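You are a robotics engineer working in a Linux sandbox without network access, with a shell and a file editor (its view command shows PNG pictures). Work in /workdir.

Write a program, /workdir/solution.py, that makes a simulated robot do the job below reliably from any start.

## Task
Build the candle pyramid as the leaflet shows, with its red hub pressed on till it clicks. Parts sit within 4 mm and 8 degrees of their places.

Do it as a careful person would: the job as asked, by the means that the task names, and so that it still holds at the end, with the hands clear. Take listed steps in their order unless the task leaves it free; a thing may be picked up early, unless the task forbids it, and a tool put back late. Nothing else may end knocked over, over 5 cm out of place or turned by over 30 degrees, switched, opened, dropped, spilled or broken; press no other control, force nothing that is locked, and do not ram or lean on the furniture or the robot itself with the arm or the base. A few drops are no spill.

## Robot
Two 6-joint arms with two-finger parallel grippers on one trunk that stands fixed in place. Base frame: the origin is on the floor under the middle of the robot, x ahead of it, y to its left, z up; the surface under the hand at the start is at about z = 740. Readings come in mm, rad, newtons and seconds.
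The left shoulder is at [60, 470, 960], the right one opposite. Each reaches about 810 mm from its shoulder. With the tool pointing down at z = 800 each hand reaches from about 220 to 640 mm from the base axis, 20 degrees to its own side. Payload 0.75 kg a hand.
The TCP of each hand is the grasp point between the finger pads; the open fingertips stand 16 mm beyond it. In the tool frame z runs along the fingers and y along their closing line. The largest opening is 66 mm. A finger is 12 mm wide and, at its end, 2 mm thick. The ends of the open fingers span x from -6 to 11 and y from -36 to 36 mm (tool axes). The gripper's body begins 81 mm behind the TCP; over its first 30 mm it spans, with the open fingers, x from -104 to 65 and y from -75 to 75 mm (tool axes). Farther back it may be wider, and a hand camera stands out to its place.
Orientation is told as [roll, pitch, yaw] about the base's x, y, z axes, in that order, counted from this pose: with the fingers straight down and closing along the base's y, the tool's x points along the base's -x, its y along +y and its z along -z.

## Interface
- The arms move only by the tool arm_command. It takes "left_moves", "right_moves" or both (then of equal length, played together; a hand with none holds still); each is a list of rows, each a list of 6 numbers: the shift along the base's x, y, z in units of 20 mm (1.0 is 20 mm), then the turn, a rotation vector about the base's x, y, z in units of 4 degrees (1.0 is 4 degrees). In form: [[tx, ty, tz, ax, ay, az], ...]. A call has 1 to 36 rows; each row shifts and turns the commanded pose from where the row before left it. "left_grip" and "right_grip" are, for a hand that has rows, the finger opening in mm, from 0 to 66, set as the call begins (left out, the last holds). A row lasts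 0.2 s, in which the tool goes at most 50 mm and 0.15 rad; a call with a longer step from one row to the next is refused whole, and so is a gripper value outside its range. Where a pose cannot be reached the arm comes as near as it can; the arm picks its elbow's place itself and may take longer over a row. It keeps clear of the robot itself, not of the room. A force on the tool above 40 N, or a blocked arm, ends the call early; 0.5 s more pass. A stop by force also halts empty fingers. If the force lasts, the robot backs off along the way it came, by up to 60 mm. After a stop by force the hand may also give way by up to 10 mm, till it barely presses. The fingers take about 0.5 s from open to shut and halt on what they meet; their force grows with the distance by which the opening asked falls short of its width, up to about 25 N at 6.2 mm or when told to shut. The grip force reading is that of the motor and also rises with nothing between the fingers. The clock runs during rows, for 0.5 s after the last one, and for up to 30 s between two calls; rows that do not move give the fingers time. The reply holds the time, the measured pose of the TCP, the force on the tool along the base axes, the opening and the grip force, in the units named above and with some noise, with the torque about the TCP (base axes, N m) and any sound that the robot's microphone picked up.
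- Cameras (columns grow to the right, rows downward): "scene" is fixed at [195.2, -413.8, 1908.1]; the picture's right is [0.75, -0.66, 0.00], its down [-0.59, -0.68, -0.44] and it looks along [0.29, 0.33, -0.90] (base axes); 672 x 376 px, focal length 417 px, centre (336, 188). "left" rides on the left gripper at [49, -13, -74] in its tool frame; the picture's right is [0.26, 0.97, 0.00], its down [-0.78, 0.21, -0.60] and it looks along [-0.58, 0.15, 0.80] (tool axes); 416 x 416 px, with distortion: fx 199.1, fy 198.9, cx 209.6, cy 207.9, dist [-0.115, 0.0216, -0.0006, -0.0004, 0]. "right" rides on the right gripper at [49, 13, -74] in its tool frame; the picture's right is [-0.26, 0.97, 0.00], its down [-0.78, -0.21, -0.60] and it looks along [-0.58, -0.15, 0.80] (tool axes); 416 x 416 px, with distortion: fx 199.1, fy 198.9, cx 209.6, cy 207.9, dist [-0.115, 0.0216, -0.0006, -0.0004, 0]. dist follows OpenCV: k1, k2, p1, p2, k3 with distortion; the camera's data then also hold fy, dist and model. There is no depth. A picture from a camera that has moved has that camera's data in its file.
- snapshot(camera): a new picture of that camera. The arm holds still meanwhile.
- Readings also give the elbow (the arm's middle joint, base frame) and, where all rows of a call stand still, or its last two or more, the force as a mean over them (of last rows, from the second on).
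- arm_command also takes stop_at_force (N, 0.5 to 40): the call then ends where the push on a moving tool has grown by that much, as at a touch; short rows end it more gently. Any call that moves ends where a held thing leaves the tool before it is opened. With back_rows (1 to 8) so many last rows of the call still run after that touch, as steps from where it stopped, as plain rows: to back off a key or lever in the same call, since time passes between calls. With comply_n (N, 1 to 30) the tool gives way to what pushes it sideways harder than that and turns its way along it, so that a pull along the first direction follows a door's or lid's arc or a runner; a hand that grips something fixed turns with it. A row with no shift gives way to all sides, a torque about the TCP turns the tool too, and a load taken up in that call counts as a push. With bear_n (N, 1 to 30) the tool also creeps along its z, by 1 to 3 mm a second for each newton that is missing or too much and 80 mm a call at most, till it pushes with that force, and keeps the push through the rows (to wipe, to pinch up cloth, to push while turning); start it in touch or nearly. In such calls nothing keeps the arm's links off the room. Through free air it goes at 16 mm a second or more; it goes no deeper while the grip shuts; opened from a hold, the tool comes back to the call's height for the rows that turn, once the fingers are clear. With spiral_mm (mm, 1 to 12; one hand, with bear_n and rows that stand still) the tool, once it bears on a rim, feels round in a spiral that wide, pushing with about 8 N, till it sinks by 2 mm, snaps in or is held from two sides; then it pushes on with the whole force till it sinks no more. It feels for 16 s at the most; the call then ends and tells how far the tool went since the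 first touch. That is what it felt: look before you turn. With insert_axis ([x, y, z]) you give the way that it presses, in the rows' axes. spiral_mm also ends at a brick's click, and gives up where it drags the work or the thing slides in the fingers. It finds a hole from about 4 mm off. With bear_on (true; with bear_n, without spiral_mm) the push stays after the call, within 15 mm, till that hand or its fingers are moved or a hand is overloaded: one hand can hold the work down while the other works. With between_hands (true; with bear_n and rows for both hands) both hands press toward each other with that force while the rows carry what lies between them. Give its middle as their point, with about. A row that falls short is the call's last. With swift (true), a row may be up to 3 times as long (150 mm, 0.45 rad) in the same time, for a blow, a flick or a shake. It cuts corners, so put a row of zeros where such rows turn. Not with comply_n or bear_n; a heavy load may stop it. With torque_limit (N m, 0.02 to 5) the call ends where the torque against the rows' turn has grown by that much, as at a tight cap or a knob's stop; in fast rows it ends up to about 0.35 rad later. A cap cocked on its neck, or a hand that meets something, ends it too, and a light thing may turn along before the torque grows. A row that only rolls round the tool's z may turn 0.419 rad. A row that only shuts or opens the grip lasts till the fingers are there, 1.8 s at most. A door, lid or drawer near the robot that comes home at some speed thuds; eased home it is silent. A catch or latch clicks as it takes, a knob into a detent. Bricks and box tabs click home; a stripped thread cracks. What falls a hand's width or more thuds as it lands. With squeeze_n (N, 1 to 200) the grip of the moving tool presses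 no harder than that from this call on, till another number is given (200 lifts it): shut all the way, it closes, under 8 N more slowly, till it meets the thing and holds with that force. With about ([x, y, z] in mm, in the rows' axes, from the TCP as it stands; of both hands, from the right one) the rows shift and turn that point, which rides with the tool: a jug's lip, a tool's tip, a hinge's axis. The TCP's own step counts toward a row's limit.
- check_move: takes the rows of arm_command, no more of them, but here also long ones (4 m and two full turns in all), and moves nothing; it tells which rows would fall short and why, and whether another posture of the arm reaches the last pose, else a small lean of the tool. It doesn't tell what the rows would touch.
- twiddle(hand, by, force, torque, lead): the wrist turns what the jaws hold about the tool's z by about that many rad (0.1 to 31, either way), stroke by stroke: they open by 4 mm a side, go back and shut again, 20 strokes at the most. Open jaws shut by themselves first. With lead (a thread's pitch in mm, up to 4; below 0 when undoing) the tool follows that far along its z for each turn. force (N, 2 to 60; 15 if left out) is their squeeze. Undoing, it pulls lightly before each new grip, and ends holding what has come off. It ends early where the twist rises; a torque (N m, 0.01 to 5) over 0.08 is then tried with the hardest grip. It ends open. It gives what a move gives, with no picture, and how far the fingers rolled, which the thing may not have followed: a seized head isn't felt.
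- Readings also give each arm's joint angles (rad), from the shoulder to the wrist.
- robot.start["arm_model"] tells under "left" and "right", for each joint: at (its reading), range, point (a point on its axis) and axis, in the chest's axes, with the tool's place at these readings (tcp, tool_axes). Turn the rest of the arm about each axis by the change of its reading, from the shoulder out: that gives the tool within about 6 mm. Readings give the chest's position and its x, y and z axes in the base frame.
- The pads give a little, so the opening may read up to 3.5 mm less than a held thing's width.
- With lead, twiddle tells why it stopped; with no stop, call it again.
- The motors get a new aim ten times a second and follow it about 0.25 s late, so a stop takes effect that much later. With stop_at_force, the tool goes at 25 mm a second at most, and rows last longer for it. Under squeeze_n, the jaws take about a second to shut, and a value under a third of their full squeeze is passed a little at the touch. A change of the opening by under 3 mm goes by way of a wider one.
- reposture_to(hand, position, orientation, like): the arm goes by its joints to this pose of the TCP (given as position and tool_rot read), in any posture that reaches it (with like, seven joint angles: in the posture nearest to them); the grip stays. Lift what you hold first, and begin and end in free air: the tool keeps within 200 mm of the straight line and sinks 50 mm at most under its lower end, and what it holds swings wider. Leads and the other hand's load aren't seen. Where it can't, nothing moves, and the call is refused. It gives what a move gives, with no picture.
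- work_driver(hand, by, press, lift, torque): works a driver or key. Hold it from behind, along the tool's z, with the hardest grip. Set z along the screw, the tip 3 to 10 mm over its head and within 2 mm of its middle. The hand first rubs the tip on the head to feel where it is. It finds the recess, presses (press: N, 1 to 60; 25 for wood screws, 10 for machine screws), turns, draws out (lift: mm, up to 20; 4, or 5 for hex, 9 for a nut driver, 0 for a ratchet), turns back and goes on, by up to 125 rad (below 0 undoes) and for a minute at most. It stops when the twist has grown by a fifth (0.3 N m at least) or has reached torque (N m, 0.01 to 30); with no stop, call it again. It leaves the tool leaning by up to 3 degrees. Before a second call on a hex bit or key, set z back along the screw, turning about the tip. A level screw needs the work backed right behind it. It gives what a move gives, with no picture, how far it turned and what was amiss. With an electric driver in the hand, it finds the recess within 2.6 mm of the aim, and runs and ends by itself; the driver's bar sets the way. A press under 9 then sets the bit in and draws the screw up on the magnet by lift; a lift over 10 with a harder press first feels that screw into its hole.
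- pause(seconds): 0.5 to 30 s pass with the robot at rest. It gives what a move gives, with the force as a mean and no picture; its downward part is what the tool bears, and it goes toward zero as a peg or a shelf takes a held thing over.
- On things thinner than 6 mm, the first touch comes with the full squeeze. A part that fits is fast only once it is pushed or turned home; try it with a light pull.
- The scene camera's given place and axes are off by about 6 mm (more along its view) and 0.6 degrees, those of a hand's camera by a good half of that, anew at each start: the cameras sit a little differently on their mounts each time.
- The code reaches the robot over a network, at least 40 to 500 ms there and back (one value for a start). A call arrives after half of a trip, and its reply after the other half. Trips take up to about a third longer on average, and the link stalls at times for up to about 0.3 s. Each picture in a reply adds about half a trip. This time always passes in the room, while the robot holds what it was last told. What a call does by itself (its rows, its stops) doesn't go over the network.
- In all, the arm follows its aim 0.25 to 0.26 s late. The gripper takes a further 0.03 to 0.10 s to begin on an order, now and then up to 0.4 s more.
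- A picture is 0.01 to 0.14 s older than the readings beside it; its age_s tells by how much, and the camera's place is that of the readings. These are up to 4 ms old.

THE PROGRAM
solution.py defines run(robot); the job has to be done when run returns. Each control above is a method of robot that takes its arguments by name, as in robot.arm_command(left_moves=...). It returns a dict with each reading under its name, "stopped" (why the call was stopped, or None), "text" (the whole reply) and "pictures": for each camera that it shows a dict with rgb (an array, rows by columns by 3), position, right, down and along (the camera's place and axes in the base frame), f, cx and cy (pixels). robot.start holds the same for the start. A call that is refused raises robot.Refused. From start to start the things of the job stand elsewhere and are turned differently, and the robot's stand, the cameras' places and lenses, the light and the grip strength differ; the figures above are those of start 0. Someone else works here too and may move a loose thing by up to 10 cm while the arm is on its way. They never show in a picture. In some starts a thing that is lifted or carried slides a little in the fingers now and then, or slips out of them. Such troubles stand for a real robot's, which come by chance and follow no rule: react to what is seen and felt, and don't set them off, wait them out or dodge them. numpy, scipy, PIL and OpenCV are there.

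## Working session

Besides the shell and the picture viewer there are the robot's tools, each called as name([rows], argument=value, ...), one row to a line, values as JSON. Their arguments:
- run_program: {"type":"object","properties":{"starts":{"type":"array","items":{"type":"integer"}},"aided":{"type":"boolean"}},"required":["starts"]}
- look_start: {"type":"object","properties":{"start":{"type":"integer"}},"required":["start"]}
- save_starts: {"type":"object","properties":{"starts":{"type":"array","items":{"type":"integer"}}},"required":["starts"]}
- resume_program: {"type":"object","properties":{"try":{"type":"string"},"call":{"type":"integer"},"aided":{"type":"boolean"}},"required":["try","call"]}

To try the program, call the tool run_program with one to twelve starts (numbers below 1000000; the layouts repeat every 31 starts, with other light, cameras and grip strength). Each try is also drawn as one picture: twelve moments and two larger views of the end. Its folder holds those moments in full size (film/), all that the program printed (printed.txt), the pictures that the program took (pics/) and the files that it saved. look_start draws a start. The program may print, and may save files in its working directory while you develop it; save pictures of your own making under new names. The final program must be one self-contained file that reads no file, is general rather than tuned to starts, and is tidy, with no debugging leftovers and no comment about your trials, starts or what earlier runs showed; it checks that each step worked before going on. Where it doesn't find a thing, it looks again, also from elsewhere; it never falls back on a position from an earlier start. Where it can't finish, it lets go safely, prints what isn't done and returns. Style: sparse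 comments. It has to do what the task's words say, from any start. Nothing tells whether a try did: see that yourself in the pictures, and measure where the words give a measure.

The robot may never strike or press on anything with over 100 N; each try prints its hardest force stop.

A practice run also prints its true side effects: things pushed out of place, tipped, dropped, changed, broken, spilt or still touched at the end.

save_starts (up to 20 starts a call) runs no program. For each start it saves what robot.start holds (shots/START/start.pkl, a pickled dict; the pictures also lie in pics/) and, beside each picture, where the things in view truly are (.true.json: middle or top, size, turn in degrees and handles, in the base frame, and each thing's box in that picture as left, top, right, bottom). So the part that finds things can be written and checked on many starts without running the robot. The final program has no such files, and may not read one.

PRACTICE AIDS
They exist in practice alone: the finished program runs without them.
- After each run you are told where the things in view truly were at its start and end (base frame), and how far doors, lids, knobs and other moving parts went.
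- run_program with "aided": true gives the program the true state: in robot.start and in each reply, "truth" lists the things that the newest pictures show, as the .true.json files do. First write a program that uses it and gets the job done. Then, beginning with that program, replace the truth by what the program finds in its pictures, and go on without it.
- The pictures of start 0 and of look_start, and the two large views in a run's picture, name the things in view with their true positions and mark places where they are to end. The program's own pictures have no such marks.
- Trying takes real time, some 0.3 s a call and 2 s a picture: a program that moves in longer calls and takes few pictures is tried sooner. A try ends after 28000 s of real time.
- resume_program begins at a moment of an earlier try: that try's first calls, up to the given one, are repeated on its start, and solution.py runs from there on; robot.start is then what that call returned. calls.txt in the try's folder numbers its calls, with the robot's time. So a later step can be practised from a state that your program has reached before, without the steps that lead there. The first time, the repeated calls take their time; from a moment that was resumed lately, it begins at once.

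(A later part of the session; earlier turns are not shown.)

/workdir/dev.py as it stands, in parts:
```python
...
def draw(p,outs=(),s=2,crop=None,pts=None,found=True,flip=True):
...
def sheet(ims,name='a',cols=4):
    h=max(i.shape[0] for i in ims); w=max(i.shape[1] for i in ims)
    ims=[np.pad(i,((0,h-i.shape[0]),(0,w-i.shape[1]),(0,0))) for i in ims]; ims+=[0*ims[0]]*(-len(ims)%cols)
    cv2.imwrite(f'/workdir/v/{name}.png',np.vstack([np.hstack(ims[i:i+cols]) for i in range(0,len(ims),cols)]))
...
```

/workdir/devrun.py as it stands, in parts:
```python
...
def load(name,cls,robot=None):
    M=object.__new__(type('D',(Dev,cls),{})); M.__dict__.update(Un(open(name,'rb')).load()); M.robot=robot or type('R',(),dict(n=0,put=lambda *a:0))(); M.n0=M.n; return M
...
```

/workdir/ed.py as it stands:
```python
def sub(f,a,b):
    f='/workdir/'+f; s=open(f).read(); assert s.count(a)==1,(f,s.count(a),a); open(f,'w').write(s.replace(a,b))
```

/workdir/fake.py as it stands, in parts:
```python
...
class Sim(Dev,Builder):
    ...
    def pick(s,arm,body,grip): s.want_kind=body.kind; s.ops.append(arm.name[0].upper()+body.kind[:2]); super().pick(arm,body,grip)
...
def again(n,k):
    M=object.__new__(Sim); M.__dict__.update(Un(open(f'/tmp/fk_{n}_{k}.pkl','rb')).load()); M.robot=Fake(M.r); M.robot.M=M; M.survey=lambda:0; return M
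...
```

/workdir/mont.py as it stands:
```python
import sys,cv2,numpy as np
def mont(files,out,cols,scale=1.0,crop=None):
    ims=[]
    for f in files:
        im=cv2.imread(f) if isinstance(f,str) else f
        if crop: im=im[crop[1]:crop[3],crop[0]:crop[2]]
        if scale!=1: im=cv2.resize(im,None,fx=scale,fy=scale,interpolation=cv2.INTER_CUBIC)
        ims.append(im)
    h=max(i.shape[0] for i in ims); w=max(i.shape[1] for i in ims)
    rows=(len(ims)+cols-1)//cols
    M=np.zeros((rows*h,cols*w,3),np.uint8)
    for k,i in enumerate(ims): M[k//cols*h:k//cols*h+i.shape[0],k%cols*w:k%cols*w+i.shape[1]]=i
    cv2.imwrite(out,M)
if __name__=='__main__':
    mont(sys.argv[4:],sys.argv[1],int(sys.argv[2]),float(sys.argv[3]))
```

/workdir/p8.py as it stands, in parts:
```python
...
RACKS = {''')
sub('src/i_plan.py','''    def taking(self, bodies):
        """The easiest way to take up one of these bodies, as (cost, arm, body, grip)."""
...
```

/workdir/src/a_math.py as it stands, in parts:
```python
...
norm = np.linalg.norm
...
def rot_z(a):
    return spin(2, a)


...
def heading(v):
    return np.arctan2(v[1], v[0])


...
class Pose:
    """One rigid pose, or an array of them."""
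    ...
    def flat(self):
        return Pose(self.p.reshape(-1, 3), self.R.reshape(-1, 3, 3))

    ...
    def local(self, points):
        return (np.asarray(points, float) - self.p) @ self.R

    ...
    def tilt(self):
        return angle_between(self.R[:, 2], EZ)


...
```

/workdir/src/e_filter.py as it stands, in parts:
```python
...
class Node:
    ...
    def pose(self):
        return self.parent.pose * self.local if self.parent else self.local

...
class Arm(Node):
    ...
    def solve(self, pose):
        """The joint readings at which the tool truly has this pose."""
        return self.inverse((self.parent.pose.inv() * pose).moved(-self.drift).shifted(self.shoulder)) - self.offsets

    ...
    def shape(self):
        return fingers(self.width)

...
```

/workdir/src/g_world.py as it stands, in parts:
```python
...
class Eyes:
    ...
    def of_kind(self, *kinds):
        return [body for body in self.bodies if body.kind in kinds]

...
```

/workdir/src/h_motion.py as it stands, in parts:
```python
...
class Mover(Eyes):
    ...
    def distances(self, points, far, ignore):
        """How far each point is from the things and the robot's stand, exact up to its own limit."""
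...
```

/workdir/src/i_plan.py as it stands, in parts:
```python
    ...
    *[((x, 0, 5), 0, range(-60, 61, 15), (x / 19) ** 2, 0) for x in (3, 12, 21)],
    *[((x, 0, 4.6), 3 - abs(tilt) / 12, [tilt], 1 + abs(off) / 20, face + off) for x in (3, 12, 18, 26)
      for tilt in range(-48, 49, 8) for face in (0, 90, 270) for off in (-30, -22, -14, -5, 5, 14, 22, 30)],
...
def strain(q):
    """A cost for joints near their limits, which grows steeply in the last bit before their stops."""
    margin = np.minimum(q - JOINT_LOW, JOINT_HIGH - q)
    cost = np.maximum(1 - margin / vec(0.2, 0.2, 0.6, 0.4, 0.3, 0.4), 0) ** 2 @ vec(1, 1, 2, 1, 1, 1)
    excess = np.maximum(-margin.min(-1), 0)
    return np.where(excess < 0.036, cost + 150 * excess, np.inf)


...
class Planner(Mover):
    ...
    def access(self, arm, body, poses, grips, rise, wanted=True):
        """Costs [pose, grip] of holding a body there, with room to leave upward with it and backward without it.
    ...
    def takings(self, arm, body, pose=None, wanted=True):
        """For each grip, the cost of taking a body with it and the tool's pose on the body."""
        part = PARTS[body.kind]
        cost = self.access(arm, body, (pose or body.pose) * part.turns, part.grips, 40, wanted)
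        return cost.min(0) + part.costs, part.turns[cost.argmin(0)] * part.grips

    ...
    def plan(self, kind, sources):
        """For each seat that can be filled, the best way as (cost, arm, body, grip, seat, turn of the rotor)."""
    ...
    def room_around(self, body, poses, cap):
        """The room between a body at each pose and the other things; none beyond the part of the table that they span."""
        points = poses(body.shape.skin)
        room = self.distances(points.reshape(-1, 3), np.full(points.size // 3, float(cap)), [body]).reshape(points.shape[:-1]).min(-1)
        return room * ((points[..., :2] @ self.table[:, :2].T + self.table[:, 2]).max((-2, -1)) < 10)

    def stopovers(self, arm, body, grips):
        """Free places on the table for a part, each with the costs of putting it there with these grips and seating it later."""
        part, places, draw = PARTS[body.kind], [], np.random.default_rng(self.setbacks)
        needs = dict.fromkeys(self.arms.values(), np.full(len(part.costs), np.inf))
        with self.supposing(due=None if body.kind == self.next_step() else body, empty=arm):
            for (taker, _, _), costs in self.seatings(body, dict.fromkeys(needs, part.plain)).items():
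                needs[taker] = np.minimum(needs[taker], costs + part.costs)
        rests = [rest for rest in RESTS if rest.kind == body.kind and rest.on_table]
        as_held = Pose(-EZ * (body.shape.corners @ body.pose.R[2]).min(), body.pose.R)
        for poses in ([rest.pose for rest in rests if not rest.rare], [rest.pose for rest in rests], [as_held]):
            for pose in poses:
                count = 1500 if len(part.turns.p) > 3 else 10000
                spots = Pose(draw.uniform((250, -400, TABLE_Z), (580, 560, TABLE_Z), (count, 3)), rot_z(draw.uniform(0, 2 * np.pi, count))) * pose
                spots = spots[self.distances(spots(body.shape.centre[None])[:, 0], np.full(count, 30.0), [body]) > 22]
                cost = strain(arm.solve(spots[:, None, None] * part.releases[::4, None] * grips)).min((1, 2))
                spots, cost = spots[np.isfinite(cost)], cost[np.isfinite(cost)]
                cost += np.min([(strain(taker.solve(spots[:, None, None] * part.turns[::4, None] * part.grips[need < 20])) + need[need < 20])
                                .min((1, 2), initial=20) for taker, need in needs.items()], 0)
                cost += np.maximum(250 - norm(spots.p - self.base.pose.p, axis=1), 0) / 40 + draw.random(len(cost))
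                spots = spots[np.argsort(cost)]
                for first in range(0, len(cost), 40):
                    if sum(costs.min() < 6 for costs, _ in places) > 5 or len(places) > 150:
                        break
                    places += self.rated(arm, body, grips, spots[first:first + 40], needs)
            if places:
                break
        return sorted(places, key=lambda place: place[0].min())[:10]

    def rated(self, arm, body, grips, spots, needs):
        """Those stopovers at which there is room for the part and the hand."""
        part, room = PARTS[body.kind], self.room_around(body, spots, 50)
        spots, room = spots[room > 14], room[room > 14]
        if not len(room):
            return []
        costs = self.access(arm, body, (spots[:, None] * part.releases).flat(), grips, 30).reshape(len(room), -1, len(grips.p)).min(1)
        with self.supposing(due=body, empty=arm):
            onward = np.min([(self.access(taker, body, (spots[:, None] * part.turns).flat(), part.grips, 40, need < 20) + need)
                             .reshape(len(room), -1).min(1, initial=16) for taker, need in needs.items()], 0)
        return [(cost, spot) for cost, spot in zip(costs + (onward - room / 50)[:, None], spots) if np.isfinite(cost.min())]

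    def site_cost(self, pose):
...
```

```bash
cd /workdir && cat src/j_handle.py; tail -3 /tmp/fa_10.txt; cat fake.py
```

```text
# ---------------------------------------------------------------- handling

def rack_follows(before, after, top, held):
    """Whether the rack around a point has kept its place in a hand's pictures, although the hand has risen."""
    points = top + np.column_stack(combinations(np.arange(-60, 61, 3.0), np.arange(-90, 91, 3.0), [0]))
    views = (before, points), (after, points), (after, (after.pose * before.pose.inv())(points))
    was, stays, follows = (pic.lookup(pic.chance(RACK) + pic.chance(WOOD), at[None])[0] for pic, at in views)
    seen = np.all([pic.lookup(pic.chance(BLACK), at[None], 1.0)[0] < 0.3 for pic, at in views], 0)
    for rays in (at - after.pose.p for _, at in views[1:]):
        seen &= cast([(held.shape, held.pose)], after.pose.p, rays / norm(rays, axis=1, keepdims=True))[1] < 0
    return np.abs(was - follows)[seen].sum() + 8 < 0.6 * np.abs(was - stays)[seen].sum()


class Handler(Planner):
    def confirm(self, arm, body):
        """Looks at a body and makes sure that it is still about where it was."""
        pic = self.look(arm.name, [body])
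        if body in pic.fits and pic.fits[body].count > 25 and pic.fits[body].support < 0.4 and not body.seat or body.lost:
            if body is not self.other(arm).held:
                self.lose(body)
                self.discover(pic, [body.kind])
            raise Trouble(f"the {body.kind} is not where it was")
        return pic

    def approach(self, arm, body, grip, tolerance):
        """Brings the open fingers around a body."""
        start, opening = arm.solve(body.pose * grip * backed(BACK_OFF)), {arm.name + "_grip": PARTS[body.kind].opening}
        if body is self.other(arm).held:
            self.follow(arm, self.route(arm, start), **opening)
        else:
            self.travel(arm, start, **opening)
        if not body.seat:
            body.loosen(variances((2, 2, 0.3), (0.3, 0.3, 2)))
        for distance in (14, 0):
            self.confirm(arm, body)
            self.reach(arm, body.pose * grip * backed(distance), tolerance + distance / 10)

    def clasp(self, arm, body, grip):
        """Closes the fingers on a body; gives the last picture before that."""
        self.approach(arm, body, grip, 0.8)
        pic = self.confirm(arm, body)
        self.log("at grip", arm.pose.twist_to(body.pose * grip))  #DEV
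        if norm(arm.pose.p - (body.pose * grip).p) > 1.3:
            self.reach(arm, body.pose * grip, 1)
        self.grip(arm, 0, squeeze_n=6)
        self.grip(arm, 0, squeeze_n=200)
        self.log("closed", arm.width, arm.pose.twist_to(body.pose * grip))  #DEV
        return pic

    def hold(self, arm, body, grip):
        """Notes that a body is in the hand, lined up by the pads."""
        local = arm.pose.inv() * body.pose
        across = np.round(grip.R[:, 1] * 0.75) if body.kind == "vane" else grip.R[:, 1]
        centred = Pose(R=turn_onto(local.R @ across, EY) @ local.R)
        contact = grip(PAD)
        body.put(arm, centred.shifted(local(contact) * (1, 0, 1) - centred(contact)), variances(0, 0))
        body.seat, body.trust, arm.held = None, 0.8, body
        self.unsettle(arm, 1.0, 2.0)

    def pick(self, arm, body, grip):
        part = PARTS[body.kind]
        self.tag = "pick " + body.kind  #DEV
        before = self.clasp(arm, body, grip)
        place, caught = body.pose, -4.5 < arm.width - part.thickness < 6.5
        racked = body.kind in RACKS and not body.seat and place.tilt() < 8 * DEG
        either_face = body.kind == "vane" and not body.seat and not racked and abs(place.R[2, 2]) > 0.6
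        overturned = either_face and (not caught or (arm.width < TAB_WIDTH) != (place.R[2, 2] < 0))
        if overturned:
            body.put(None, place * OVERTURNED, variances(3, 3))
            grip = OVERTURNED.inv() * grip
            self.log("overturned")  #DEV
        if not caught:
            self.let_go(arm, part.opening)
            if not overturned:
                self.lose(body)
            raise Trouble(f"the {body.kind} is not in the grip")
        self.hold(arm, body, grip)
        self.unsettle(arm, 3.0 * overturned, 3.0 * overturned)
        start = arm.pose
        if racked:
            self.slide(arm, self.aim(arm, Pose(place.p, turn_onto(place.R[:, 2], EZ) @ place.R), 3), 1.5, free=False, settle=0)
        self.slide(arm, arm.pose.shifted(EZ * 38), 5, free=False)
        was = body.local  #DEV
        after = self.look(arm.name, [body])
        self.log("lifted", arm.width, was.twist_to(body.local))  #DEV
        if racked and rack_follows(before, after, vec(*place.p[:2], TABLE_Z + RACKS[body.kind].corners[:, 2].max()), body):
            self.slide(arm, start, 3, free=False)
            body.put(None, place, variances((4, 4, 1), (2, 2, 4)))
            arm.held = None
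            self.let_go(arm, part.opening)
            raise Trouble(f"the {body.kind} sticks in its rack")

    def hand_over(self, giver):
        """Lets the other hand take the held part from the opposite side."""
        body, taker, part = giver.held, self.other(giver), PARTS[giver.held.kind]
        self.tag = "hand over"  #DEV
        best = self.handing(giver)
        if not best:
            raise Trouble("no place to change hands")
        _, pose, grip = best
        self.log("meeting", best[0], pose.p.round(), pose.tilt() / DEG, grip(PAD).round())  #DEV
        self.park(taker)
        self.travel(giver, giver.solve(pose * body.local.inv()))
        self.unsettle(giver, 1.5, 2)
        self.clasp(taker, body, grip)
        if abs(taker.width - part.thickness) > 2.5:
            self.let_go(taker, part.opening)
            raise Trouble(f"the {body.kind} is not in the grip")
        self.hold(taker, body, grip)
        giver.held = None
        self.let_go(giver, part.opening)
        self.park(giver)
        self.look(taker.name, [body])

    def unsettle(self, arm, mm, degrees):
        """Allows for the held part having slid or swung between the fingers."""
        to_origin = lever(arm.held.local.p - PAD + 5 * EZ)
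        arm.held.loosen(to_origin @ variances(mm * vec(1, 0.3, 1), degrees * vec(0.6, 1, 0.6)) @ to_origin.T)

    def let_go(self, arm, opening):
        self.grip(arm, opening, squeeze_n=200)
        self.slide(arm, arm.pose * backed(BACK_OFF), 8, free=False)

    def aim(self, arm, goal, height):
        """The tool's pose that holds its part this high over a goal."""
        part, body = PARTS[arm.held.kind], arm.held
        now = goal.inv() * body.pose
        turn = heading((turn_onto(now.R[:, 2], EZ) @ now.R)[:, 0])
        return (goal * turned(turn - wrap(turn, part.period) if part.period else turn) * body.local.inv()).shifted(EZ * height)

    def hover(self, arm, goal, rise):
        """Carries the held part to above a goal."""
        cost, poses = self.settings(arm, arm.held, goal, rise)
        if not np.isfinite(cost[0]):
            raise Trouble("the place is out of reach")
        self.travel(arm, arm.solve((poses[0] * arm.held.local.inv()).shifted(EZ * rise)))
        self.unsettle(arm, 1.5, 2)

    def put_down(self, arm, places):
        """Sets the held part on the table, at the best of these (cost, pose)."""
        body = arm.held
        self.tag = "down " + body.kind  #DEV
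        best = cheapest((cost + effort, place, pose) for cost, place in places for effort, pose in [self.release(arm, place)])
        if not best:
            raise Trouble("no place on the table")
        _, place, pose = best
        self.log("put down", body.kind, best[0], place.p.round(), place.tilt() / DEG)  #DEV
        self.hover(arm, pose, 30)
        self.look(arm.name)
        self.reach(arm, self.aim(arm, pose, 6), 1.5, body.local.p, 5)
        self.lower(arm, self.aim(arm, pose, -4), 1.5)
        self.relax(arm)
        sinking = turn_onto(body.pose.R[:, 2], place.R[:, 2])
        body.put(None, Pose((*body.pose.p[:2], place.p[2]), sinking @ body.pose.R), variances((4, 4, 1), (2, 2, 4)))
        arm.held = None
        self.let_go(arm, PARTS[body.kind].opening)
        self.confirm(arm, body)

    def shove(self, arm, body, start, stroke):
        """Sweeps the shut fingertips over the table."""
        self.tag = "shove"  #DEV
        body.failures += 1
        on_body = body.pose.inv() * start
        self.travel(arm, arm.solve(start.shifted(35 * EZ)), **{arm.name + "_grip": 0})
        self.confirm(arm, body)
        self.reach(arm, (body.pose * on_body).shifted(12 * EZ), 3)
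        self.confirm(arm, body)
        low = (body.pose * on_body).shifted(-4 * EZ)
        self.lower(arm, low, 3)
        self.log("down", arm.force, arm.pose.p - low.p)  #DEV
        self.lower(arm, low.shifted(stroke), 3)
        self.log("shoved", arm.force, stroke, arm.pose.p - low.p)  #DEV
        self.slide(arm, arm.pose.shifted(40 * EZ - 8 * unit(stroke)), 8, free=False)
        body.local = body.local.shifted(stroke - 16 * unit(stroke))
        self.lose(body)

    def inspect(self, arm):
        """Looks with both hands at the held part and at what it goes onto."""
        near = dict(tree=["turntable"], yoke=["turntable", "pillar"], hub=["turntable", "yoke"], vane=["turntable", "yoke", "hub", "vane"])
        bodies = [self.base, arm.held] + [body for body in self.of_kind(*near.get(arm.held.kind, ())) if body.seat]
        host = self.host(arm.held.kind)
        fits = [self.look(name, bodies).fits.get(host) for name in (arm.name, OTHER[arm.name])]
        if any(fit and fit.bad for fit in fits) and not any(fit and fit.good for fit in fits):
            self.lose(self.base)
            raise Trouble("the pyramid is not where it was")

    def push(self, arm, seat, goal, wobble):
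        """Lowers the held part toward a pose of the tool; gives the height over its seat that it is then seen at."""
        host = self.host(arm.held.kind)
        self.lower(arm, goal, max(0.5 if wobble else 1.5, norm(goal.p - arm.pose.p) / 30), wobble)
        self.unsettle(arm, 1.0, 1.5)
        self.base.loosen(variances((0.2, 0.2, 0), (0, 0, 0.1)))
        if host is not self.base or arm.held.kind == "yoke":
            self.sway(0.5, 3)
        self.inspect(arm)
        self.report(arm, host, seat, "pushed")  #DEV
        return (host.pose * seat).local(arm.held.pose.p)[2]

    def press_home(self, arm, seat, height):
        """Pushes a part that has entered its seat to the bottom, the hub until it clicks; tells whether it got there."""
        kind = arm.held.kind
        for beyond in (3, 8, 15, 24, 34) if kind == "hub" else (3, 8, 15):
            if self.clicked() if kind == "hub" else height < 1.3:
                return True
            place = self.host(kind).pose * seat
            height = self.push(arm, seat, self.aim(arm, self.upright(place) if kind in ("hub", "vane") else place, -beyond), 1.0 * (beyond > 3))
        return height < 2.8 or kind == "hub" and self.clicked()

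    def clicked(self):
        return "snap" in self.heard or "click" in self.heard

    def thread_yoke(self, arm, seat):
        """Lowers the yoke over the tip of the shaft, which may lean."""
        for height in (215, 213, 196):
            goal = self.aim(arm, self.base.pose * seat, 0)
            goal = goal.shifted(self.rotor.pose((0, 0, height)) - (goal * arm.held.local).p)
            self.reach(arm, goal, 1, arm.held.local.p, 5, vec(1, 1, 0.3))
            self.inspect(arm)
            self.report(arm, self.base, seat, "thread")  #DEV
        self.reach(arm, self.aim(arm, self.base.pose * seat, PARTS["yoke"].entry + 9), 2, arm.held.local.p, 3)

    def insert(self, arm, seat):
        body = arm.held
        part, host = PARTS[body.kind], self.host(body.kind)
        self.tag = "set " + body.kind  #DEV
        self.hover(arm, host.pose * seat, part.rise)
        target = (host.pose * seat)((0, 0, part.rise - HOVER))
        skin = body.pose(body.shape.skin)
        near = np.exp(-norm(skin - target, axis=1) / (100 if body.kind == "yoke" else 30))
        points = [*self.random.choice(skin, 8, p=near / near.sum()), *target + 9 * level(np.arange(4) * np.pi / 2) + 3 * EZ]
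        self.watch(self.other(arm), target, points, 220 if body.kind == "yoke" else 150, target - arm.camera.pose.p)
        self.inspect(arm)
        self.report(arm, host, seat, "far")  #DEV
        if body.kind == "yoke":
            self.thread_yoke(arm, seat)
        self.reach(arm, self.aim(arm, host.pose * seat, part.entry + 6), 2, body.local.p, 5)
        self.heard = ""
        for attempt in range(12):
            self.inspect(arm)
            self.report(arm, host, seat, "over")  #DEV
            stray = self.random.normal(0, 0.7 * (attempt > 3), 3) * (1, 1, 0)
            self.reach(arm, self.aim(arm, host.pose * seat, part.entry + 3).shifted(stray), 0.6, body.local.p, 5, vec(1, 1, 0.3))
            height = self.push(arm, seat, self.aim(arm, host.pose * seat, part.entry - 7).shifted(stray), 1.5 * (attempt > 0))
            if (height < part.entry - 2.5 or self.clicked()) and self.press_home(arm, seat, height):
                break
            now = (host.pose * seat).local(body.pose.p)[2]
            self.slide(arm, arm.pose.shifted(EZ * (5 + max(part.entry - now, 0))), 5, free=False)
            self.unsettle(arm, 0.7, 1)
        else:
            raise Trouble(f"the {body.kind} does not go in")
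        self.relax(arm)
        body.put(host, host.pose.inv() * body.pose, variances(1.5, 2))
        body.seat, body.trust, arm.held = seat, 0.4, None
        self.let_go(arm, part.opening)
        self.tag = "done " + body.kind  #DEV
        self.turns = 0
        if body.kind in (*ROTOR, "yoke"):
            self.sway(1, 4)
        for name in HANDS:
            self.look(name)
        self.log("sits", body.kind, "after", attempt + 1, seat.local(body.local.p), body.local.tilt() / DEG, body.trust)  #DEV

    def twist(self, arm, grip, angle):
        """Turns the rotor with a light grip on its column."""
        self.approach(arm, self.rotor, grip, 1.5)
        self.grip(arm, 0, squeeze_n=5)
        angles = np.linspace(0, angle, int(abs(angle) / DEG / 3) + 3)[1:]
        self.play(arm, arm.solve(self.base.pose * turned(angles) * self.rotor.local * grip), free=False, settle=3)
        self.relax(arm)
        self.let_go(arm, PARTS["turntable"].opening)

    def nudge(self, arm, tools):
        """Dips the shut fingers between two vanes and takes them along an arc."""
        self.travel(arm, arm.solve(tools[0] * backed(60)), **{arm.name + "_grip": 0})
        self.look(arm.name)
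        eased = tools[6].shifted(10 * unit(tools[5].p - tools[6].p))
        path = [arm.q]
        for tool in (tools[0] * backed(60), *tools, eased, eased * backed(60)):
            path += list(joint_line(path[-1], arm.solve(tool), 9))
        if not self.play(arm, np.array(path[1:]), free=False):
            raise Trouble("the arm was stopped")

    def turn_rotor(self, angle):
        self.tag = "turn"  #DEV
        by_vane = bool(self.seated("vane"))
        self.turns += 1
        for step in np.clip(angle, *vec(-1, 1) * (125 if by_vane else 80) * DEG) * vec(1, 0.75, 0.5, 0.3):
            best = cheapest((self.nudging if by_vane else self.twisting)(arm, step) for arm in self.arms.values() if not arm.held)
            if best:
                break
        else:
            raise Trouble("the rotor is out of reach")
        self.turns -= step != angle
        _, arm, way = best
        before = self.rotor.local  #DEV
        self.park(self.other(arm))
        self.nudge(arm, way) if by_vane else self.twist(arm, way, step)
        self.rotor.local = turned(step) * self.rotor.local
        self.sway(1, 5)
        if by_vane:
            top = self.hub.pose((0, 0, 40))
            self.watch(arm, top, top + 95 * level(np.arange(12) * np.pi / 6), 200)
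        self.look(arm.name)
        self.log("turned", arm.name, step / DEG, before.twist_to(self.rotor.local))  #DEV

    def straighten(self):
        """Takes hold of a seated vane and brings the leaning rotor back over the middle, where it stays."""
        self.tag = "straighten"  #DEV
        taking = self.taking(self.seated("vane"))
        if not taking:
            return self.turn_rotor(30 * DEG)
        _, arm, body, grip = taking
        body.failures += 1
        self.approach(arm, body, grip, 1.2)
        self.grip(arm, 0, squeeze_n=6)
        self.reach(arm, arm.pose.shifted((self.upright(body.pose).p - body.pose.p) * (1, 1, 0)), 1.2, step=1.5)
        self.sway(1.5, 4, rotvec(turn_onto(self.rotor.local.R[:, 2], EZ))[:2])
        self.let_go(arm, PARTS["vane"].opening)
        self.look(arm.name)
453 lean [ -0.  -0. 215.]
The pyramid is built.
10 Lba down Lva* down Lva* down Lva* down Lva* down Lva* down Lva* down Rtu Ltr Ltr T-20 Ltr Rpi Rpi Rpi Ryo Lca Rca Lca Lca Rhu Lva Lva Lva T60 Lva T60 T-40 Lva Rva* T-140 | base moved 74 calls 454 pics 323 t 1237 cpu 100
"fake.py layouts...: the whole job with a perfect kinematic robot and no pictures"
from devrun import *
import types
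class Fake:
    class Refused(Exception): pass
    def __init__(s,start): s.start=start; s.n=0; s.t=0; s.r=dict(start,stopped=None,text=''); s.truth=None
    def put(s,x): pass
    def arm_command(s,**k):
        s.n+=1; M=s.M
        for h in HANDS:
            if h+'_moves' in k:
                a=M.arms[h]; s.t+=.2*len(k[h+'_moves'])+.9; assert len(k[h+'_moves'])<=36
                q=a.aim-a.sag-a.way*a.friction if np.abs(k[h+'_moves']).any() else a.q
                s.r[h+'_joint angles']=np.insert(q,2,0)
                if h+'_grip' in k: s.r[h+'_width']=k[h+'_grip'] or (4.6 if M.want_kind=='vane' and M.tab else PARTS[M.want_kind].thickness)*('squeeze_n' in k)
        s.r['heard']='snap' if M.want_kind=='hub' and M.tag.startswith('set') and M.heard_ok() else None; s.r['time']=s.t
        return dict(s.r)
import dev; dev.rack_follows=lambda *a:False
class Sim(Dev,Builder):
    want_kind=None; tag=''; pics=0
    def heard_ok(s): b=s.of_kind('hub')[0]; return s.rotor.pose.local(b.pose.p)[2]<196
    def pick(s,arm,body,grip): s.want_kind=body.kind; s.ops.append(arm.name[0].upper()+body.kind[:2]); super().pick(arm,body,grip)
    tab=False
    def clasp(s,arm,body,grip): s.tab=grip.R[2,2]>.55; s.ops[-1]+='*'*bool(body.kind=='vane' and abs(grip.R[1,1])<.999); return super().clasp(arm,body,grip)
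    def hand_over(s,a): s.ops.append('HAND'); super().hand_over(a)
    def turn_rotor(s,a): s.ops.append('T%d'%round(a/DEG)); s.want_kind='turntable'; super().turn_rotor(a)
    def put_down(s,a,p): s.ops.append('down'); super().put_down(a,p)
    def look(s,*a): s.pics+=1; return types.SimpleNamespace(fits={})
    def discover(s,*a): pass
    def survey(s):
        for a in s.arms.values(): s.park(a)
        s.place_racks(); s.table=ConvexHull(np.vstack([b.pose(b.shape.corners)[:,:2] for b in s.bodies if b.sure])).equations
    def shove(s,arm,body,*a): z0=body.local.p[2]; s.ops.append('SHOVE'+arm.name[0]); s.want_kind='vane'; super().shove(arm,body,*a); body.local=Pose((*body.local.p[:2],z0),body.local.R); body.trust=.8
    def search(s,bodies,*a):
        for b in bodies: b.trust=.8
    def checkpoint(s):
        d=dict(s.__dict__,n=0); d.pop('robot'); d.pop('survey',0); d['r']=s.robot.r; Pk(open(f'/tmp/fk_{s.lay}_{len(s.ops)}.pkl','wb')).dump(d)
    def report(s,*a): pass
    def push(s,arm,seat,goal,wobble):
        h=(s.host(arm.held.kind).pose*seat).local((goal*arm.held.local).p)[2]
        return super().push(arm,seat,goal.shifted(EZ*max(-h,0)),wobble)
    def route(s,arm,goal,*a):
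        r=super().route(arm,goal,*a)
        if not r and V:
            print('NOWAY',s.tag,arm.name,'held' if arm.held else '',[f.name for f in traceback.extract_stack()[-5:-1]],arm.q,goal,s.clearance(arm,np.array([arm.q,goal])),arm.pose.p.round(),arm.pose_at(goal).p.round(),'other',s.other(arm).pose.p.round())
            d=dict(s.__dict__,n=0,goal=goal,armname=arm.name); d.pop('robot'); d.pop('survey',0); d['r']=s.robot.r; Pk(open(f'/tmp/nw_{s.lay}_{s.robot.n}.pkl','wb')).dump(d)
        return r
    def hear(s): return ''
    def log(s,*a):
        if V: Dev.log(s,*a)
def world(n):
    S=pickle.load(open(f'/workdir/shots/{n}/start.pkl','rb')); rb=Fake(S); M=Sim(rb); rb.M=M; M.ops=[]; M.lay=n
    f=f'/workdir/shots/{n}/world.pkl'
    for b,(k,sh,x) in zip(M.bodies,pickle.load(open(f,'rb'))):
        if sh is not None: b.shape=SHAPES[sh]; b.local=Pose(*x); b.trust=.8
    return M
def again(n,k):
    M=object.__new__(Sim); M.__dict__.update(Un(open(f'/tmp/fk_{n}_{k}.pkl','rb')).load()); M.robot=Fake(M.r); M.robot.M=M; M.survey=lambda:0; return M
V=os.environ.get('V')
if __name__=='__main__':
    for n in sys.argv[1:]:
        M=again(*n.split(':')) if ':' in n else world(n); t=time.process_time(); b0=M.base.pose.p
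        try: M.build(); M.finish()
        except Exception: traceback.print_exc()
        print(n,' '.join(M.ops),'| base moved %d calls %d pics %d t %d cpu %d'%(norm(M.base.pose.p-b0),M.robot.n,M.pics,M.robot.t,time.process_time()-t),flush=True)
```

```bash
cd /workdir && ls /tmp/fk_10_* | head -30; cat > t67.py <<'E'
from fake import *
for k in (2,4,6,8):
    M=again(10,k)
    print(k,[(b.pose.p.round().tolist(),round(b.pose.tilt()/DEG),round(heading(b.pose.R[:,0])/DEG),b.failures) for b in M.of_kind('vane')])
M=again(10,6)
for b in M.of_kind('vane'):
    for arm in M.arms.values():
        t=time.process_time()
        c,g=M.takings(arm,b)
        ok=np.isfinite(c); P=PARTS['vane'].plain
        print(b.pose.p.round(),arm.name,'plain',(ok&P).sum(),'rolled',(ok&~P).sum(),c.min().round(1),round(time.process_time()-t,1))
E
python t67.py; cat src/c_parts.py
```

```text
/tmp/fk_10_0.pkl
/tmp/fk_10_10.pkl
/tmp/fk_10_11.pkl
/tmp/fk_10_12.pkl
/tmp/fk_10_13.pkl
/tmp/fk_10_14.pkl
/tmp/fk_10_15.pkl
/tmp/fk_10_16.pkl
/tmp/fk_10_17.pkl
/tmp/fk_10_18.pkl
/tmp/fk_10_19.pkl
/tmp/fk_10_2.pkl
/tmp/fk_10_20.pkl
/tmp/fk_10_21.pkl
/tmp/fk_10_22.pkl
/tmp/fk_10_23.pkl
/tmp/fk_10_24.pkl
/tmp/fk_10_25.pkl
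/tmp/fk_10_26.pkl
/tmp/fk_10_27.pkl
/tmp/fk_10_28.pkl
/tmp/fk_10_29.pkl
/tmp/fk_10_3.pkl
/tmp/fk_10_30.pkl
/tmp/fk_10_31.pkl
/tmp/fk_10_32.pkl
/tmp/fk_10_33.pkl
/tmp/fk_10_34.pkl
/tmp/fk_10_35.pkl
/tmp/fk_10_36.pkl
2 [([702.0, 280.0, 755.0], 37, -103, 0), ([720.0, 425.0, 755.0], 38, -113, 0), ([513.0, 325.0, 764.0], 2, 0, 0), ([515.0, 225.0, 765.0], 2, 0, 0), ([513.0, 425.0, 764.0], 2, 0, 0), ([675.0, 115.0, 756.0], 35, -98, 0)]
4 [([403.0, 309.0, 756.0], 36, 71, 1), ([720.0, 425.0, 755.0], 38, -113, 0), ([513.0, 325.0, 764.0], 2, 0, 0), ([515.0, 225.0, 765.0], 2, 0, 0), ([513.0, 425.0, 764.0], 2, 0, 0), ([675.0, 115.0, 756.0], 35, -98, 0)]
6 [([403.0, 309.0, 756.0], 36, 71, 1), ([442.0, 137.0, 756.0], 36, -17, 1), ([513.0, 325.0, 764.0], 2, 0, 0), ([515.0, 225.0, 765.0], 2, 0, 0), ([513.0, 425.0, 764.0], 2, 0, 0), ([675.0, 115.0, 756.0], 35, -98, 0)]
8 [([403.0, 309.0, 756.0], 36, 71, 1), ([442.0, 137.0, 756.0], 36, -17, 1), ([513.0, 325.0, 764.0], 2, 0, 0), ([515.0, 225.0, 765.0], 2, 0, 0), ([513.0, 425.0, 764.0], 2, 0, 0), ([591.0, -11.0, 756.0], 36, -107, 1)]
[403. 309. 756.] left plain 0 rolled 109 2.7 0.2
[403. 309. 756.] right plain 0 rolled 0 inf 0.0
[442. 137. 756.] left plain 3 rolled 254 1.5 0.2
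[442. 137. 756.] right plain 0 rolled 6 5.6 0.0
[513. 325. 764.] left plain 25 rolled 121 0.6 0.1
[513. 325. 764.] right plain 0 rolled 0 inf 0.0
[515. 225. 765.] left plain 24 rolled 125 0.6 0.1
[515. 225. 765.] right plain 0 rolled 0 inf 0.0
[513. 425. 764.] left plain 10 rolled 72 0.6 0.1
[513. 425. 764.] right plain 0 rolled 0 inf 0.0
[675. 115. 756.] left plain 0 rolled 20 3.5 0.0
[675. 115. 756.] right plain 0 rolled 0 inf 0.0


# ---------------------------------------------------------------- the parts (mm, z up as they stand)

PIXEL_ORIGIN = -0.5


def ring(radius, first, count=3):
    return [radius * level(first * DEG + 2 * np.pi * k / count)[:2] for k in range(count)]


PILLAR_HOLES, CUPS = ring(70, 90), ring(79.5, 30)
BASE = Shape(
    Lathe([(0, 0, WOOD), (97, 0), (100, 3), (100, 14.5), (96, 20), (0, 20)]),
    Lathe([(8.8, 20, BRASS), (8.8, 40), (5.4, 40, DARK), (0, 40)]),
    *[spot(4, 20, xy) for xy in PILLAR_HOLES],
    *[Lathe([(15.3, 20, BRASS), (16, 22), (9.3, 22), (9.3, 36.5), (7.5, 36.5, DARK), (0, 36.5)], xy) for xy in CUPS])
PILLAR = Shape(Lathe([(0, 0, CREAM), (2.4, 0), (3.9, 3), (3.9, 12), (8, 12), (8, 31), (7.1, 35), (7.1, 80), (7.9, 81, RED), (7.9, 93, CREAM),
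                      (7.1, 94), (7.1, 139), (8, 143), (8, 162), (3.9, 162), (3.9, 171), (2.4, 174), (0, 174)]))
YOKE = Shape(
    Lathe([(0, 0, GREEN), (15.6, 0), (15.6, 10), (6.8, 10, DARK), (0, 10)]),
    *[Lathe([(0, 0, GREEN), (11.8, 0), (11.8, 10), (5.9, 10, DARK), (0, 10)], xy) for xy in PILLAR_HOLES],
    *[box((12, 62), (-6.8, 6.8), (0.5, 9.4), GREEN, Pose(R=rot_z(heading(xy)))) for xy in PILLAR_HOLES])
TREE_HOLES = ring(34, 0)
TURNTABLE = Shape(
    Lathe([(0, 0, BRASS), (3, 0), (3.8, 1), (3.8, 24), (0, 24)]),
    Lathe([(0, 24, CREAM), (52, 24), (52, 27, RED), (52, 33.7, CREAM), (52, 37), (0, 37)]),
    Lathe([(0, 37, CREAM), (7, 37), (7, 101.5), (6, 104), (7.3, 116), (4.7, 124.4), (0, 124.4)]),
    Lathe([(0, 124.4, BRASS), (3.7, 124.4), (3.7, 196), (2.3, 196), (2.3, 205), (1, 208), (0, 208)]),
    *[spot(7.2, 37, xy) for xy in TREE_HOLES])
TREE = Shape(Lathe([(0, 0, CREAM), (5.8, 0), (6.8, 1), (6.8, 16, GREEN), (14, 16), (14, 23.6), (6.5, 34), (11, 34), (4, 47.5), (8, 47.5),
                    (0.6, 64), (0, 64)]))
CANDLE = Shape(Lathe([(0, 0, RED), (6.1, 0), (7, 1.3), (7, 68), (2.9, 75), (0, 75)]))
SLOTS = [Pose(R=rot_z(k * np.pi / 3)) * Pose((21.1, 0, 28)) for k in range(6)]
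HUB = Shape(Lathe([(0, 0, RED), (29, 0), (32, 2.2), (32, 26.8), (31.3, 28), (0, 28)]),
            *[box((-4.55, 4.55), (-3.05, 3.05), (-0.1, 0.05), DARK, slot) for slot in SLOTS])
VANE = Shape(
    box((-5.7, 38.5), (-4.3, 4.3), (0, 9.2), CREAM), box((-4.4, 4.4), (-2.95, 2.95), (-16.4, 0), CREAM),
    Convex(Pose((0, 0, 4.8), rot_x(35 * DEG))([(x, side * y, z) for x, y in ((33.3, 5.8), (102.6, 21.2), (107.1, 19.6), (110.3, 15.3))
                                               for side in (-1, 1) for z in (-1.25, 1.25)]), CREAM))
# A lying vane looks much the same on its other face, with its tab up.
OVERTURNED = Pose((110, 0, 4.7), rot_x(35 * DEG) @ rot_y(-4 * DEG) @ rot_x(145 * DEG)) * Pose((-110, 0, -4.7))
RACKS = {kind: Shape(box((-x / 2, x / 2), (-y / 2, y / 2), (0, z), RACK))
         for kind, x, y, z in (("pillar", 252, 64, 26), ("candle", 296, 44, 16), ("vane", 300, 53, 24))}
ROW_MIDDLES = dict(pillar=-55.3, candle=-80.0)
LEAFLET = Shape(box((0, 3), (-210, 210), (0, 297), PALE, Pose(R=rot_y(30 * DEG))))


PAD = vec(3.3, 0, 16)


@functools.lru_cache(16)
def fingers(width):
    blade = vec((-1.5, 0, 16), (8.05, 0, 16), (-1.5, 2.55, 16), (8.05, 2.55, 16),
                (-21.9, 5.7, -40), (19.5, 5.7, -40), (-21.9, 26.7, -40), (19.5, 26.7, -40))
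    return Shape(*[Convex((blade + EY * width / 2) * (1, side, 1), BLACK) for side in (-1, 1)])


@functools.lru_cache(16)
def hand_body(width):
    root = vec((-22.5, 5, -39), (21, 5, -39), (-22.5, 27, -39), (21, 28, -39),
               (-30, 6, -56), (29, 6, -52), (-30, 30, -56), (29, 31, -52),
               (-28, 6, -74), (24, 6, -74), (-28, 29, -74), (24, 29, -74))
    return Shape(*[Convex((root + EY * width / 2) * (1, side, 1), BLACK) for side in (-1, 1)],
                 box((-30, 22), (-77, 77), (-97, -72), BLACK), box((-36, 22), (-30, 30), (-230, -97), BLACK),
                 box((-114, -36), (-25, 25), (-136, -97), BLACK))


@functools.lru_cache(16)
def hand_balls(width):
    """The gripper as balls (x, y, z, radius), with a margin that grows away from the fingertips."""
    balls = [(52, y, -79, 19) for y in (-13, 13)] + [(32, 0, -86, 14), (-52, 0, -124, 18), (-10, 0, -115, 38), (-10, 0, -152, 42)]
    balls += [(x, y, -84, 19) for x in (-17, 8) for y in np.linspace(-64, 64, 7)]
    balls += [(x, y, -116, 24) for x in (-97, -76) for y in (-11, 11)]
    for back in (1.8, 7, 14, 24, 36, 51, 68):
        r = min(1.4 + 0.18 * back, 14)
        balls += [(x, side * (width / 2 + min(0.1 * back, 6) + r), 16 - back, r) for side in (-1, 1)
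                  for x in np.linspace(-1.5 - 0.365 * back + 0.8 * r, 8.05 + 0.25 * back - 0.8 * r, 3)]
    return np.array(balls)


CAMERA_BODY = Shape(box((26, 70), (-34, 34), (-104, -62), BLACK))
UPPER_LINK, LOWER_LINK = Shape(box((-45, 45), (-45, 45), (0, 345), BLACK)), Shape(box((-42, 42), (-42, 42), (-100, 300), BLACK))
STAND_EDGE = 183, 843
STAND = Shape(box((-400, STAND_EDGE[0]), (-640, 640), (TABLE_Z, STAND_EDGE[1]), ANY),
              *[Lathe([(0, 836, ANY), (105, 836), (75, 900), (60, 1010), (0, 1010)], (60, y)) for y in (-470, 470)])
```

```bash
cd /workdir && cat src/a_math.py && python - <<'E'
from ed import sub
sub('src/i_plan.py',"3 - abs(tilt) / 12, [tilt], 1 + abs(off) / 20, face + off)","3 - abs(tilt) / 12, [tilt], 1 + bool(face) + abs(off) / 20, face + off)")
sub('src/i_plan.py',"""                cost += np.maximum(250 - norm(spots.p - self.base.pose.p, axis=1), 0) / 40 + draw.random(len(cost))
""","""                cost += np.maximum(250 - norm(spots.p - self.base.pose.p, axis=1), 0) / 40 + draw.random(len(cost))
                cost += self.remoteness(spots)
""")
sub('src/i_plan.py',"""        return [(cost, spot) for cost, spot in zip(costs + (onward - room / 50)[:, None], spots) if np.isfinite(cost.min())]
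""","""        costs += (onward - room / 50 + self.remoteness(spots))[:, None]
        return [(cost, spot) for cost, spot in zip(costs, spots) if np.isfinite(cost.min())]

    def remoteness(self, spots):
        return np.maximum(np.min([norm(spots.p - arm.shoulder, axis=1) for arm in self.arms.values()], 0) - 580, 0) / 30
""")
E
V=1 timeout 550 python -u fake.py 10 > /tmp/fa_10.txt 2>&1; grep 'put down\|trying' /tmp/fa_10.txt; tail -1 /tmp/fa_10.txt
```

```text
"""Builds the candle pyramid with two soft arms.

Every part has a 3D model whose outline is fitted to the pictures.  One Kalman filter holds the poses of all parts
and the errors of both arms, so each picture also calibrates the robot.  While one hand sets a part, the other
watches from the side.
"""
import contextlib
import functools
import itertools

import cv2
import numpy as np
from scipy.spatial import ConvexHull

DEG = np.pi / 180
EX, EY, EZ = np.eye(3)
TABLE_Z = 740.0
HANDS = ("left", "right")
OTHER = {"left": "right", "right": "left"}
norm = np.linalg.norm
cv2.setNumThreads(1)


# ---------------------------------------------------------------- poses

def vec(*values):
    return np.array(values, float)


def unit(v):
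    return v / max(norm(v), 1e-12)


def cross(a, b):
    return vec(a[1] * b[2] - a[2] * b[1], a[2] * b[0] - a[0] * b[2], a[0] * b[1] - a[1] * b[0])


def combinations(*values):
    return [a.ravel() for a in np.meshgrid(*values, indexing="ij")]


def skew(v):
    return np.array([[0, -v[2], v[1]], [v[2], 0, -v[0]], [-v[1], v[0], 0]], float)


def rot(w):
    return cv2.Rodrigues(np.asarray(w, float))[0]


def rotvec(R):
    w = vec(R[2, 1] - R[1, 2], R[0, 2] - R[2, 0], R[1, 0] - R[0, 1]) / 2
    s, c = norm(w), (np.trace(R) - 1) / 2
    if s < 1e-4 and c < 0:
        return cv2.Rodrigues(np.ascontiguousarray(R))[0].ravel()
    return w * (np.arctan2(s, c) / s if s > 1e-12 else 1.0)


def spin(axis, a):
    """Rotation matrices about a coordinate axis, for one angle or many."""
    j, k = (axis + 1) % 3, (axis + 2) % 3
    R = np.zeros(np.shape(a) + (3, 3))
    R[..., axis, axis] = 1
    R[..., j, j] = R[..., k, k] = np.cos(a)
    R[..., k, j] = np.sin(a)
    R[..., j, k] = -R[..., k, j]
    return R


def rot_x(a):
    return spin(0, a)


def rot_y(a):
    return spin(1, a)


def rot_z(a):
    return spin(2, a)


def wrap(a, period=2 * np.pi):
    return (a + period / 2) % period - period / 2


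def heading(v):
    return np.arctan2(v[1], v[0])


def level(a):
    return np.stack([np.cos(a), np.sin(a), 0 * a], -1)


def angle_between(a, b):
    return np.arctan2(norm(cross(a, b)), a @ b)


def turn_onto(a, b):
    return rot(unit(cross(a, b)) * angle_between(a, b))


class Pose:
    """One rigid pose, or an array of them."""
    __slots__ = ("p", "R")

    def __init__(self, p=(0, 0, 0), R=None):
        self.p = np.array(p, float)
        self.R = np.eye(3) if R is None else R
        if self.p.ndim > 1 or self.R.ndim > 2:
            count = np.broadcast_shapes(self.p.shape[:-1], self.R.shape[:-2])
            self.p, self.R = np.broadcast_to(self.p, count + (3,)), np.broadcast_to(self.R, count + (3, 3))

    def __mul__(self, other):
        return Pose(self.p + (self.R @ other.p[..., None])[..., 0], self.R @ other.R)

    def __getitem__(self, index):
        return Pose(self.p[index], self.R[index])

    def __call__(self, points):
        return np.asarray(points, float) @ self.R.swapaxes(-1, -2) + (self.p[..., None, :] if self.p.ndim > 1 else self.p)

    def flat(self):
        return Pose(self.p.reshape(-1, 3), self.R.reshape(-1, 3, 3))

    def inv(self):
        return Pose(-(self.p[..., None, :] @ self.R)[..., 0, :], self.R.swapaxes(-1, -2))

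    def local(self, points):
        return (np.asarray(points, float) - self.p) @ self.R

    def shifted(self, d):
        return Pose(self.p + d, self.R)

    def moved(self, twist):
        return Pose(self.p + twist[:3], rot(twist[3:]) @ self.R)

    def twist_to(self, other):
        return np.concatenate([other.p - self.p, rotvec(other.R @ self.R.T)])

    def tilt(self):
        return angle_between(self.R[:, 2], EZ)


def backed(distance):
    return Pose((0, 0, -distance))


def turned(angle):
    return Pose(R=rot_z(angle))


def lever(arm):
    """Carries a twist to a point that lies `arm` away."""
    M = np.eye(6)
    M[:3, 3:] = -skew(arm)
    return M


def in_axes(R):
    M = np.zeros((6, 6))
    M[:3, :3] = M[3:, 3:] = R
    return M
8 put down base 1.45 [430. -10. 740.] 0.0
20 put down vane 7.21 [403. 308. 756.] 36.0
32 put down vane 9.11 [442. 138. 756.] 36.0
45 put down vane 24.85 [591. -11. 756.] 36.0
57 put down vane 24.85 [591. -11. 756.] 36.0
69 put down vane 24.85 [591. -11. 756.] 36.0
81 put down vane 24.85 [591. -11. 756.] 36.0
10 Lba down Lva* down Lva* down Lva* down Lva* down Lva* down Lva* down Rtu Ltr Ltr T-20 Ltr Rpi Rpi Rpi Ryo Lca Rca Lca Lca Rhu Lva Lva Lva T60 Lva T60 T-40 Lva Rva* T-140 | base moved 74 calls 454 pics 323 t 1237 cpu 100
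```

```bash
cd /workdir && grep -n "def plan" -A28 dev.py | head -60; cat t57.py
```

```text
163:def plan(solids,name=''):
164-    im=np.full((330,700,3),90,np.uint8)
165-    for s,x in solids:
166-        for pc in s.pieces:
167-            c=x(pc.corners()); uv=np.stack([(650-c[:,1])/2,(800-c[:,0])/2],1).round().astype(np.int32); col=PAL[int(np.ravel(pc.material)[0])].tolist()
168-            cv2.fillConvexPoly(im,cv2.convexHull(uv),col)
169-    cv2.putText(im,name,(2,14),0,.5,(0,255,255),1); return im
"plan view of checkpoints: run:ck ..."
from devrun import *
ims=[]
for a in sys.argv[1:]:
    run,n=a.split(':'); M=load(f'runs/{run}/ck_{n}.pkl',Builder); ims.append(plan([(b.shape,b.pose) for b in M.bodies if b.shape],a))
sheet(ims,cols=2)
```

```bash
cd /workdir && cat > t67.py <<'E'
from fake import *
M=again(10,6); ims=[plan([(b.shape,b.pose) for b in M.bodies if b.shape],'6')]
b=M.of_kind('vane')[5]; arm=M.arms['left']; part=PARTS['vane']
c,g=M.takings(arm,b); 
for k in np.argsort(c)[:20]: print(round(c[k],1),g[k](PAD).round(),g[k].R[:,1].round(2),g[k].R[:,2].round(2))
M.pick(arm,b,g[c.argmin()])
pl=M.stopovers(arm,b,b.local.inv()[None])
print([(x.round(1),p.p.round()) for x,p in pl])
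rest=[r for r in RESTS if r.kind=='vane' and r.on_table]
print([(r.rare,round(r.pose.tilt()/DEG),r.pose.p.round()) for r in rest])
draw=np.random.default_rng(0); count=10000; grips=b.local.inv()[None]
spots = Pose(draw.uniform((250, -400, TABLE_Z), (580, 560, TABLE_Z), (count, 3)), rot_z(draw.uniform(0, 2 * np.pi, count))) * rest[0].pose
spots = spots[M.distances(spots(b.shape.centre[None])[:, 0], np.full(count, 30.0), [b]) > 22]; print(len(spots.p))
cost = strain(arm.solve(spots[:, None, None] * part.releases[::4, None] * grips)).min((1, 2)); spots=spots[np.isfinite(cost)]; print(len(spots.p))
room=M.room_around(b,spots,50); spots=spots[room>14]; print(len(spots.p))
ac=M.access(arm,b,(spots[:,None]*part.releases).flat(),grips,30).reshape(len(spots.p),-1).min(1); print(np.isfinite(ac).sum())
ims.append(plan([(x.shape,x.pose) for x in M.bodies if x.shape and x is not b]+[(b.shape,s) for s in spots[::5]],'spots'))
sheet(ims,cols=1)
E
python t67.py
```

```text
4.5 [ 3. -0.  5.] [0.   0.24 0.97] [ 0.64  0.74 -0.19]
4.6 [18.  0.  5.] [0.   0.24 0.97] [ 0.53  0.82 -0.21]
4.8 [12.  1.  4.] [0.   0.24 0.97] [ 0.41  0.89 -0.22]
5.0 [26.  0.  5.] [0.   0.24 0.97] [ 0.53  0.82 -0.21]
5.1 [12.  2.  4.] [0.   0.24 0.97] [ 0.28  0.93 -0.23]
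5.1 [18.  1.  4.] [0.   0.24 0.97] [ 0.41  0.89 -0.22]
5.4 [18.  0.  5.] [-0.   -0.24 -0.97] [ 0.53  0.82 -0.21]
5.4 [18.  1.  4.] [-0.   -0.24 -0.97] [ 0.41  0.89 -0.22]
5.7 [18.  2.  4.] [0.   0.24 0.97] [ 0.28  0.93 -0.23]
5.8 [26.  1.  4.] [-0.   -0.24 -0.97] [ 0.41  0.89 -0.22]
5.9 [18.  2.  4.] [-0.   -0.24 -0.97] [ 0.28  0.93 -0.23]
5.9 [18. -0.  5.] [0.   0.24 0.97] [ 0.64  0.74 -0.19]
7.9 [26.  2.  4.] [0.   0.09 1.  ] [ 0.14  0.99 -0.09]
8.2 [18. -0.  5.] [-0.   -0.24 -0.97] [ 0.64  0.74 -0.19]
8.5 [26. -0.  5.] [0.   0.24 0.97] [ 0.64  0.74 -0.19]
9.3 [3. 0. 4.] [0.   0.37 0.93] [ 0.53  0.79 -0.32]
9.7 [26.  2.  4.] [0.   0.24 0.97] [ 0.28  0.93 -0.23]
10.5 [3. 0. 4.] [-0.   -0.37 -0.93] [ 0.53  0.79 -0.32]
10.5 [26. -0.  5.] [-0.   -0.24 -0.97] [ 0.64  0.74 -0.19]
11.2 [12.  2.  4.] [-0.   -0.24 -0.97] [ 0.14  0.96 -0.24]
[(array([22.]), array([591., -11., 756.]))]
[(False, 36, array([-80.,  -2.,  16.])), (True, 30, array([-80.,   2.,  16.])), (True, 85, array([-80.,  -4.,   6.])), (True, 145, array([-80.,   2.,  13.]))]
4743
2012
11
1
```

View /workdir/v/a.png

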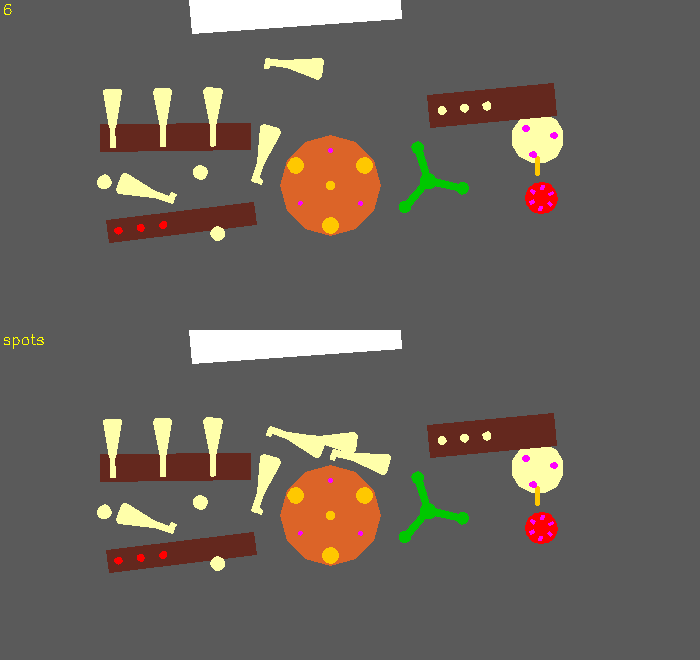

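```bash
cd /workdir && cat src/g_world.py | sed -n 1,210p | grep -n "table" ; cat > t68.py <<'E'
from devrun import *
ims=[]
for n in (0,3,10,17,22,29):
    S=pickle.load(open(f'shots/{n}/start.pkl','rb')); p=S['pictures']['scene']; rgb=np.array(p['rgb'])
    X,Y=np.meshgrid(np.arange(900,100,-2.5),np.arange(800,-800,-2.5),indexing='ij'); P=np.stack([X,Y,X*0+740],-1)-np.array(p['position'])
    z=P@np.array(p['along']); u=p['cx']+p['f']*(P@np.array(p['right']))/z; v=p['cy']+p['f']*(P@np.array(p['down']))/z
    im=cv2.remap(rgb,u.astype('f4'),v.astype('f4'),1)
    for x in (200,300): im[int((900-x)/2.5),::4]=(0,255,0)
    for y in (-500,500): im[::4,int((800-y)/2.5)]=(0,255,0)
    ims.append(im)
sheet(ims,cols=2)
E
python t68.py
```

```text
6:    """A thing on the table, in a hand or on the pyramid.  Once lost it stays an obstacle until it is found again."""
34:        self.base, self.hub, self.rotor = self.of_kind("base", "hub", "turntable")
46:        for body in self.seated("turntable", "pillar", "yoke") if self.seated("yoke") else [self.rotor]:
79:        white = pic.table_colour()
121:            limit, gain = (0.68, 0.1) if node.seat and node.kind in ("turntable", "hub") else (0.48, 0.2)
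```

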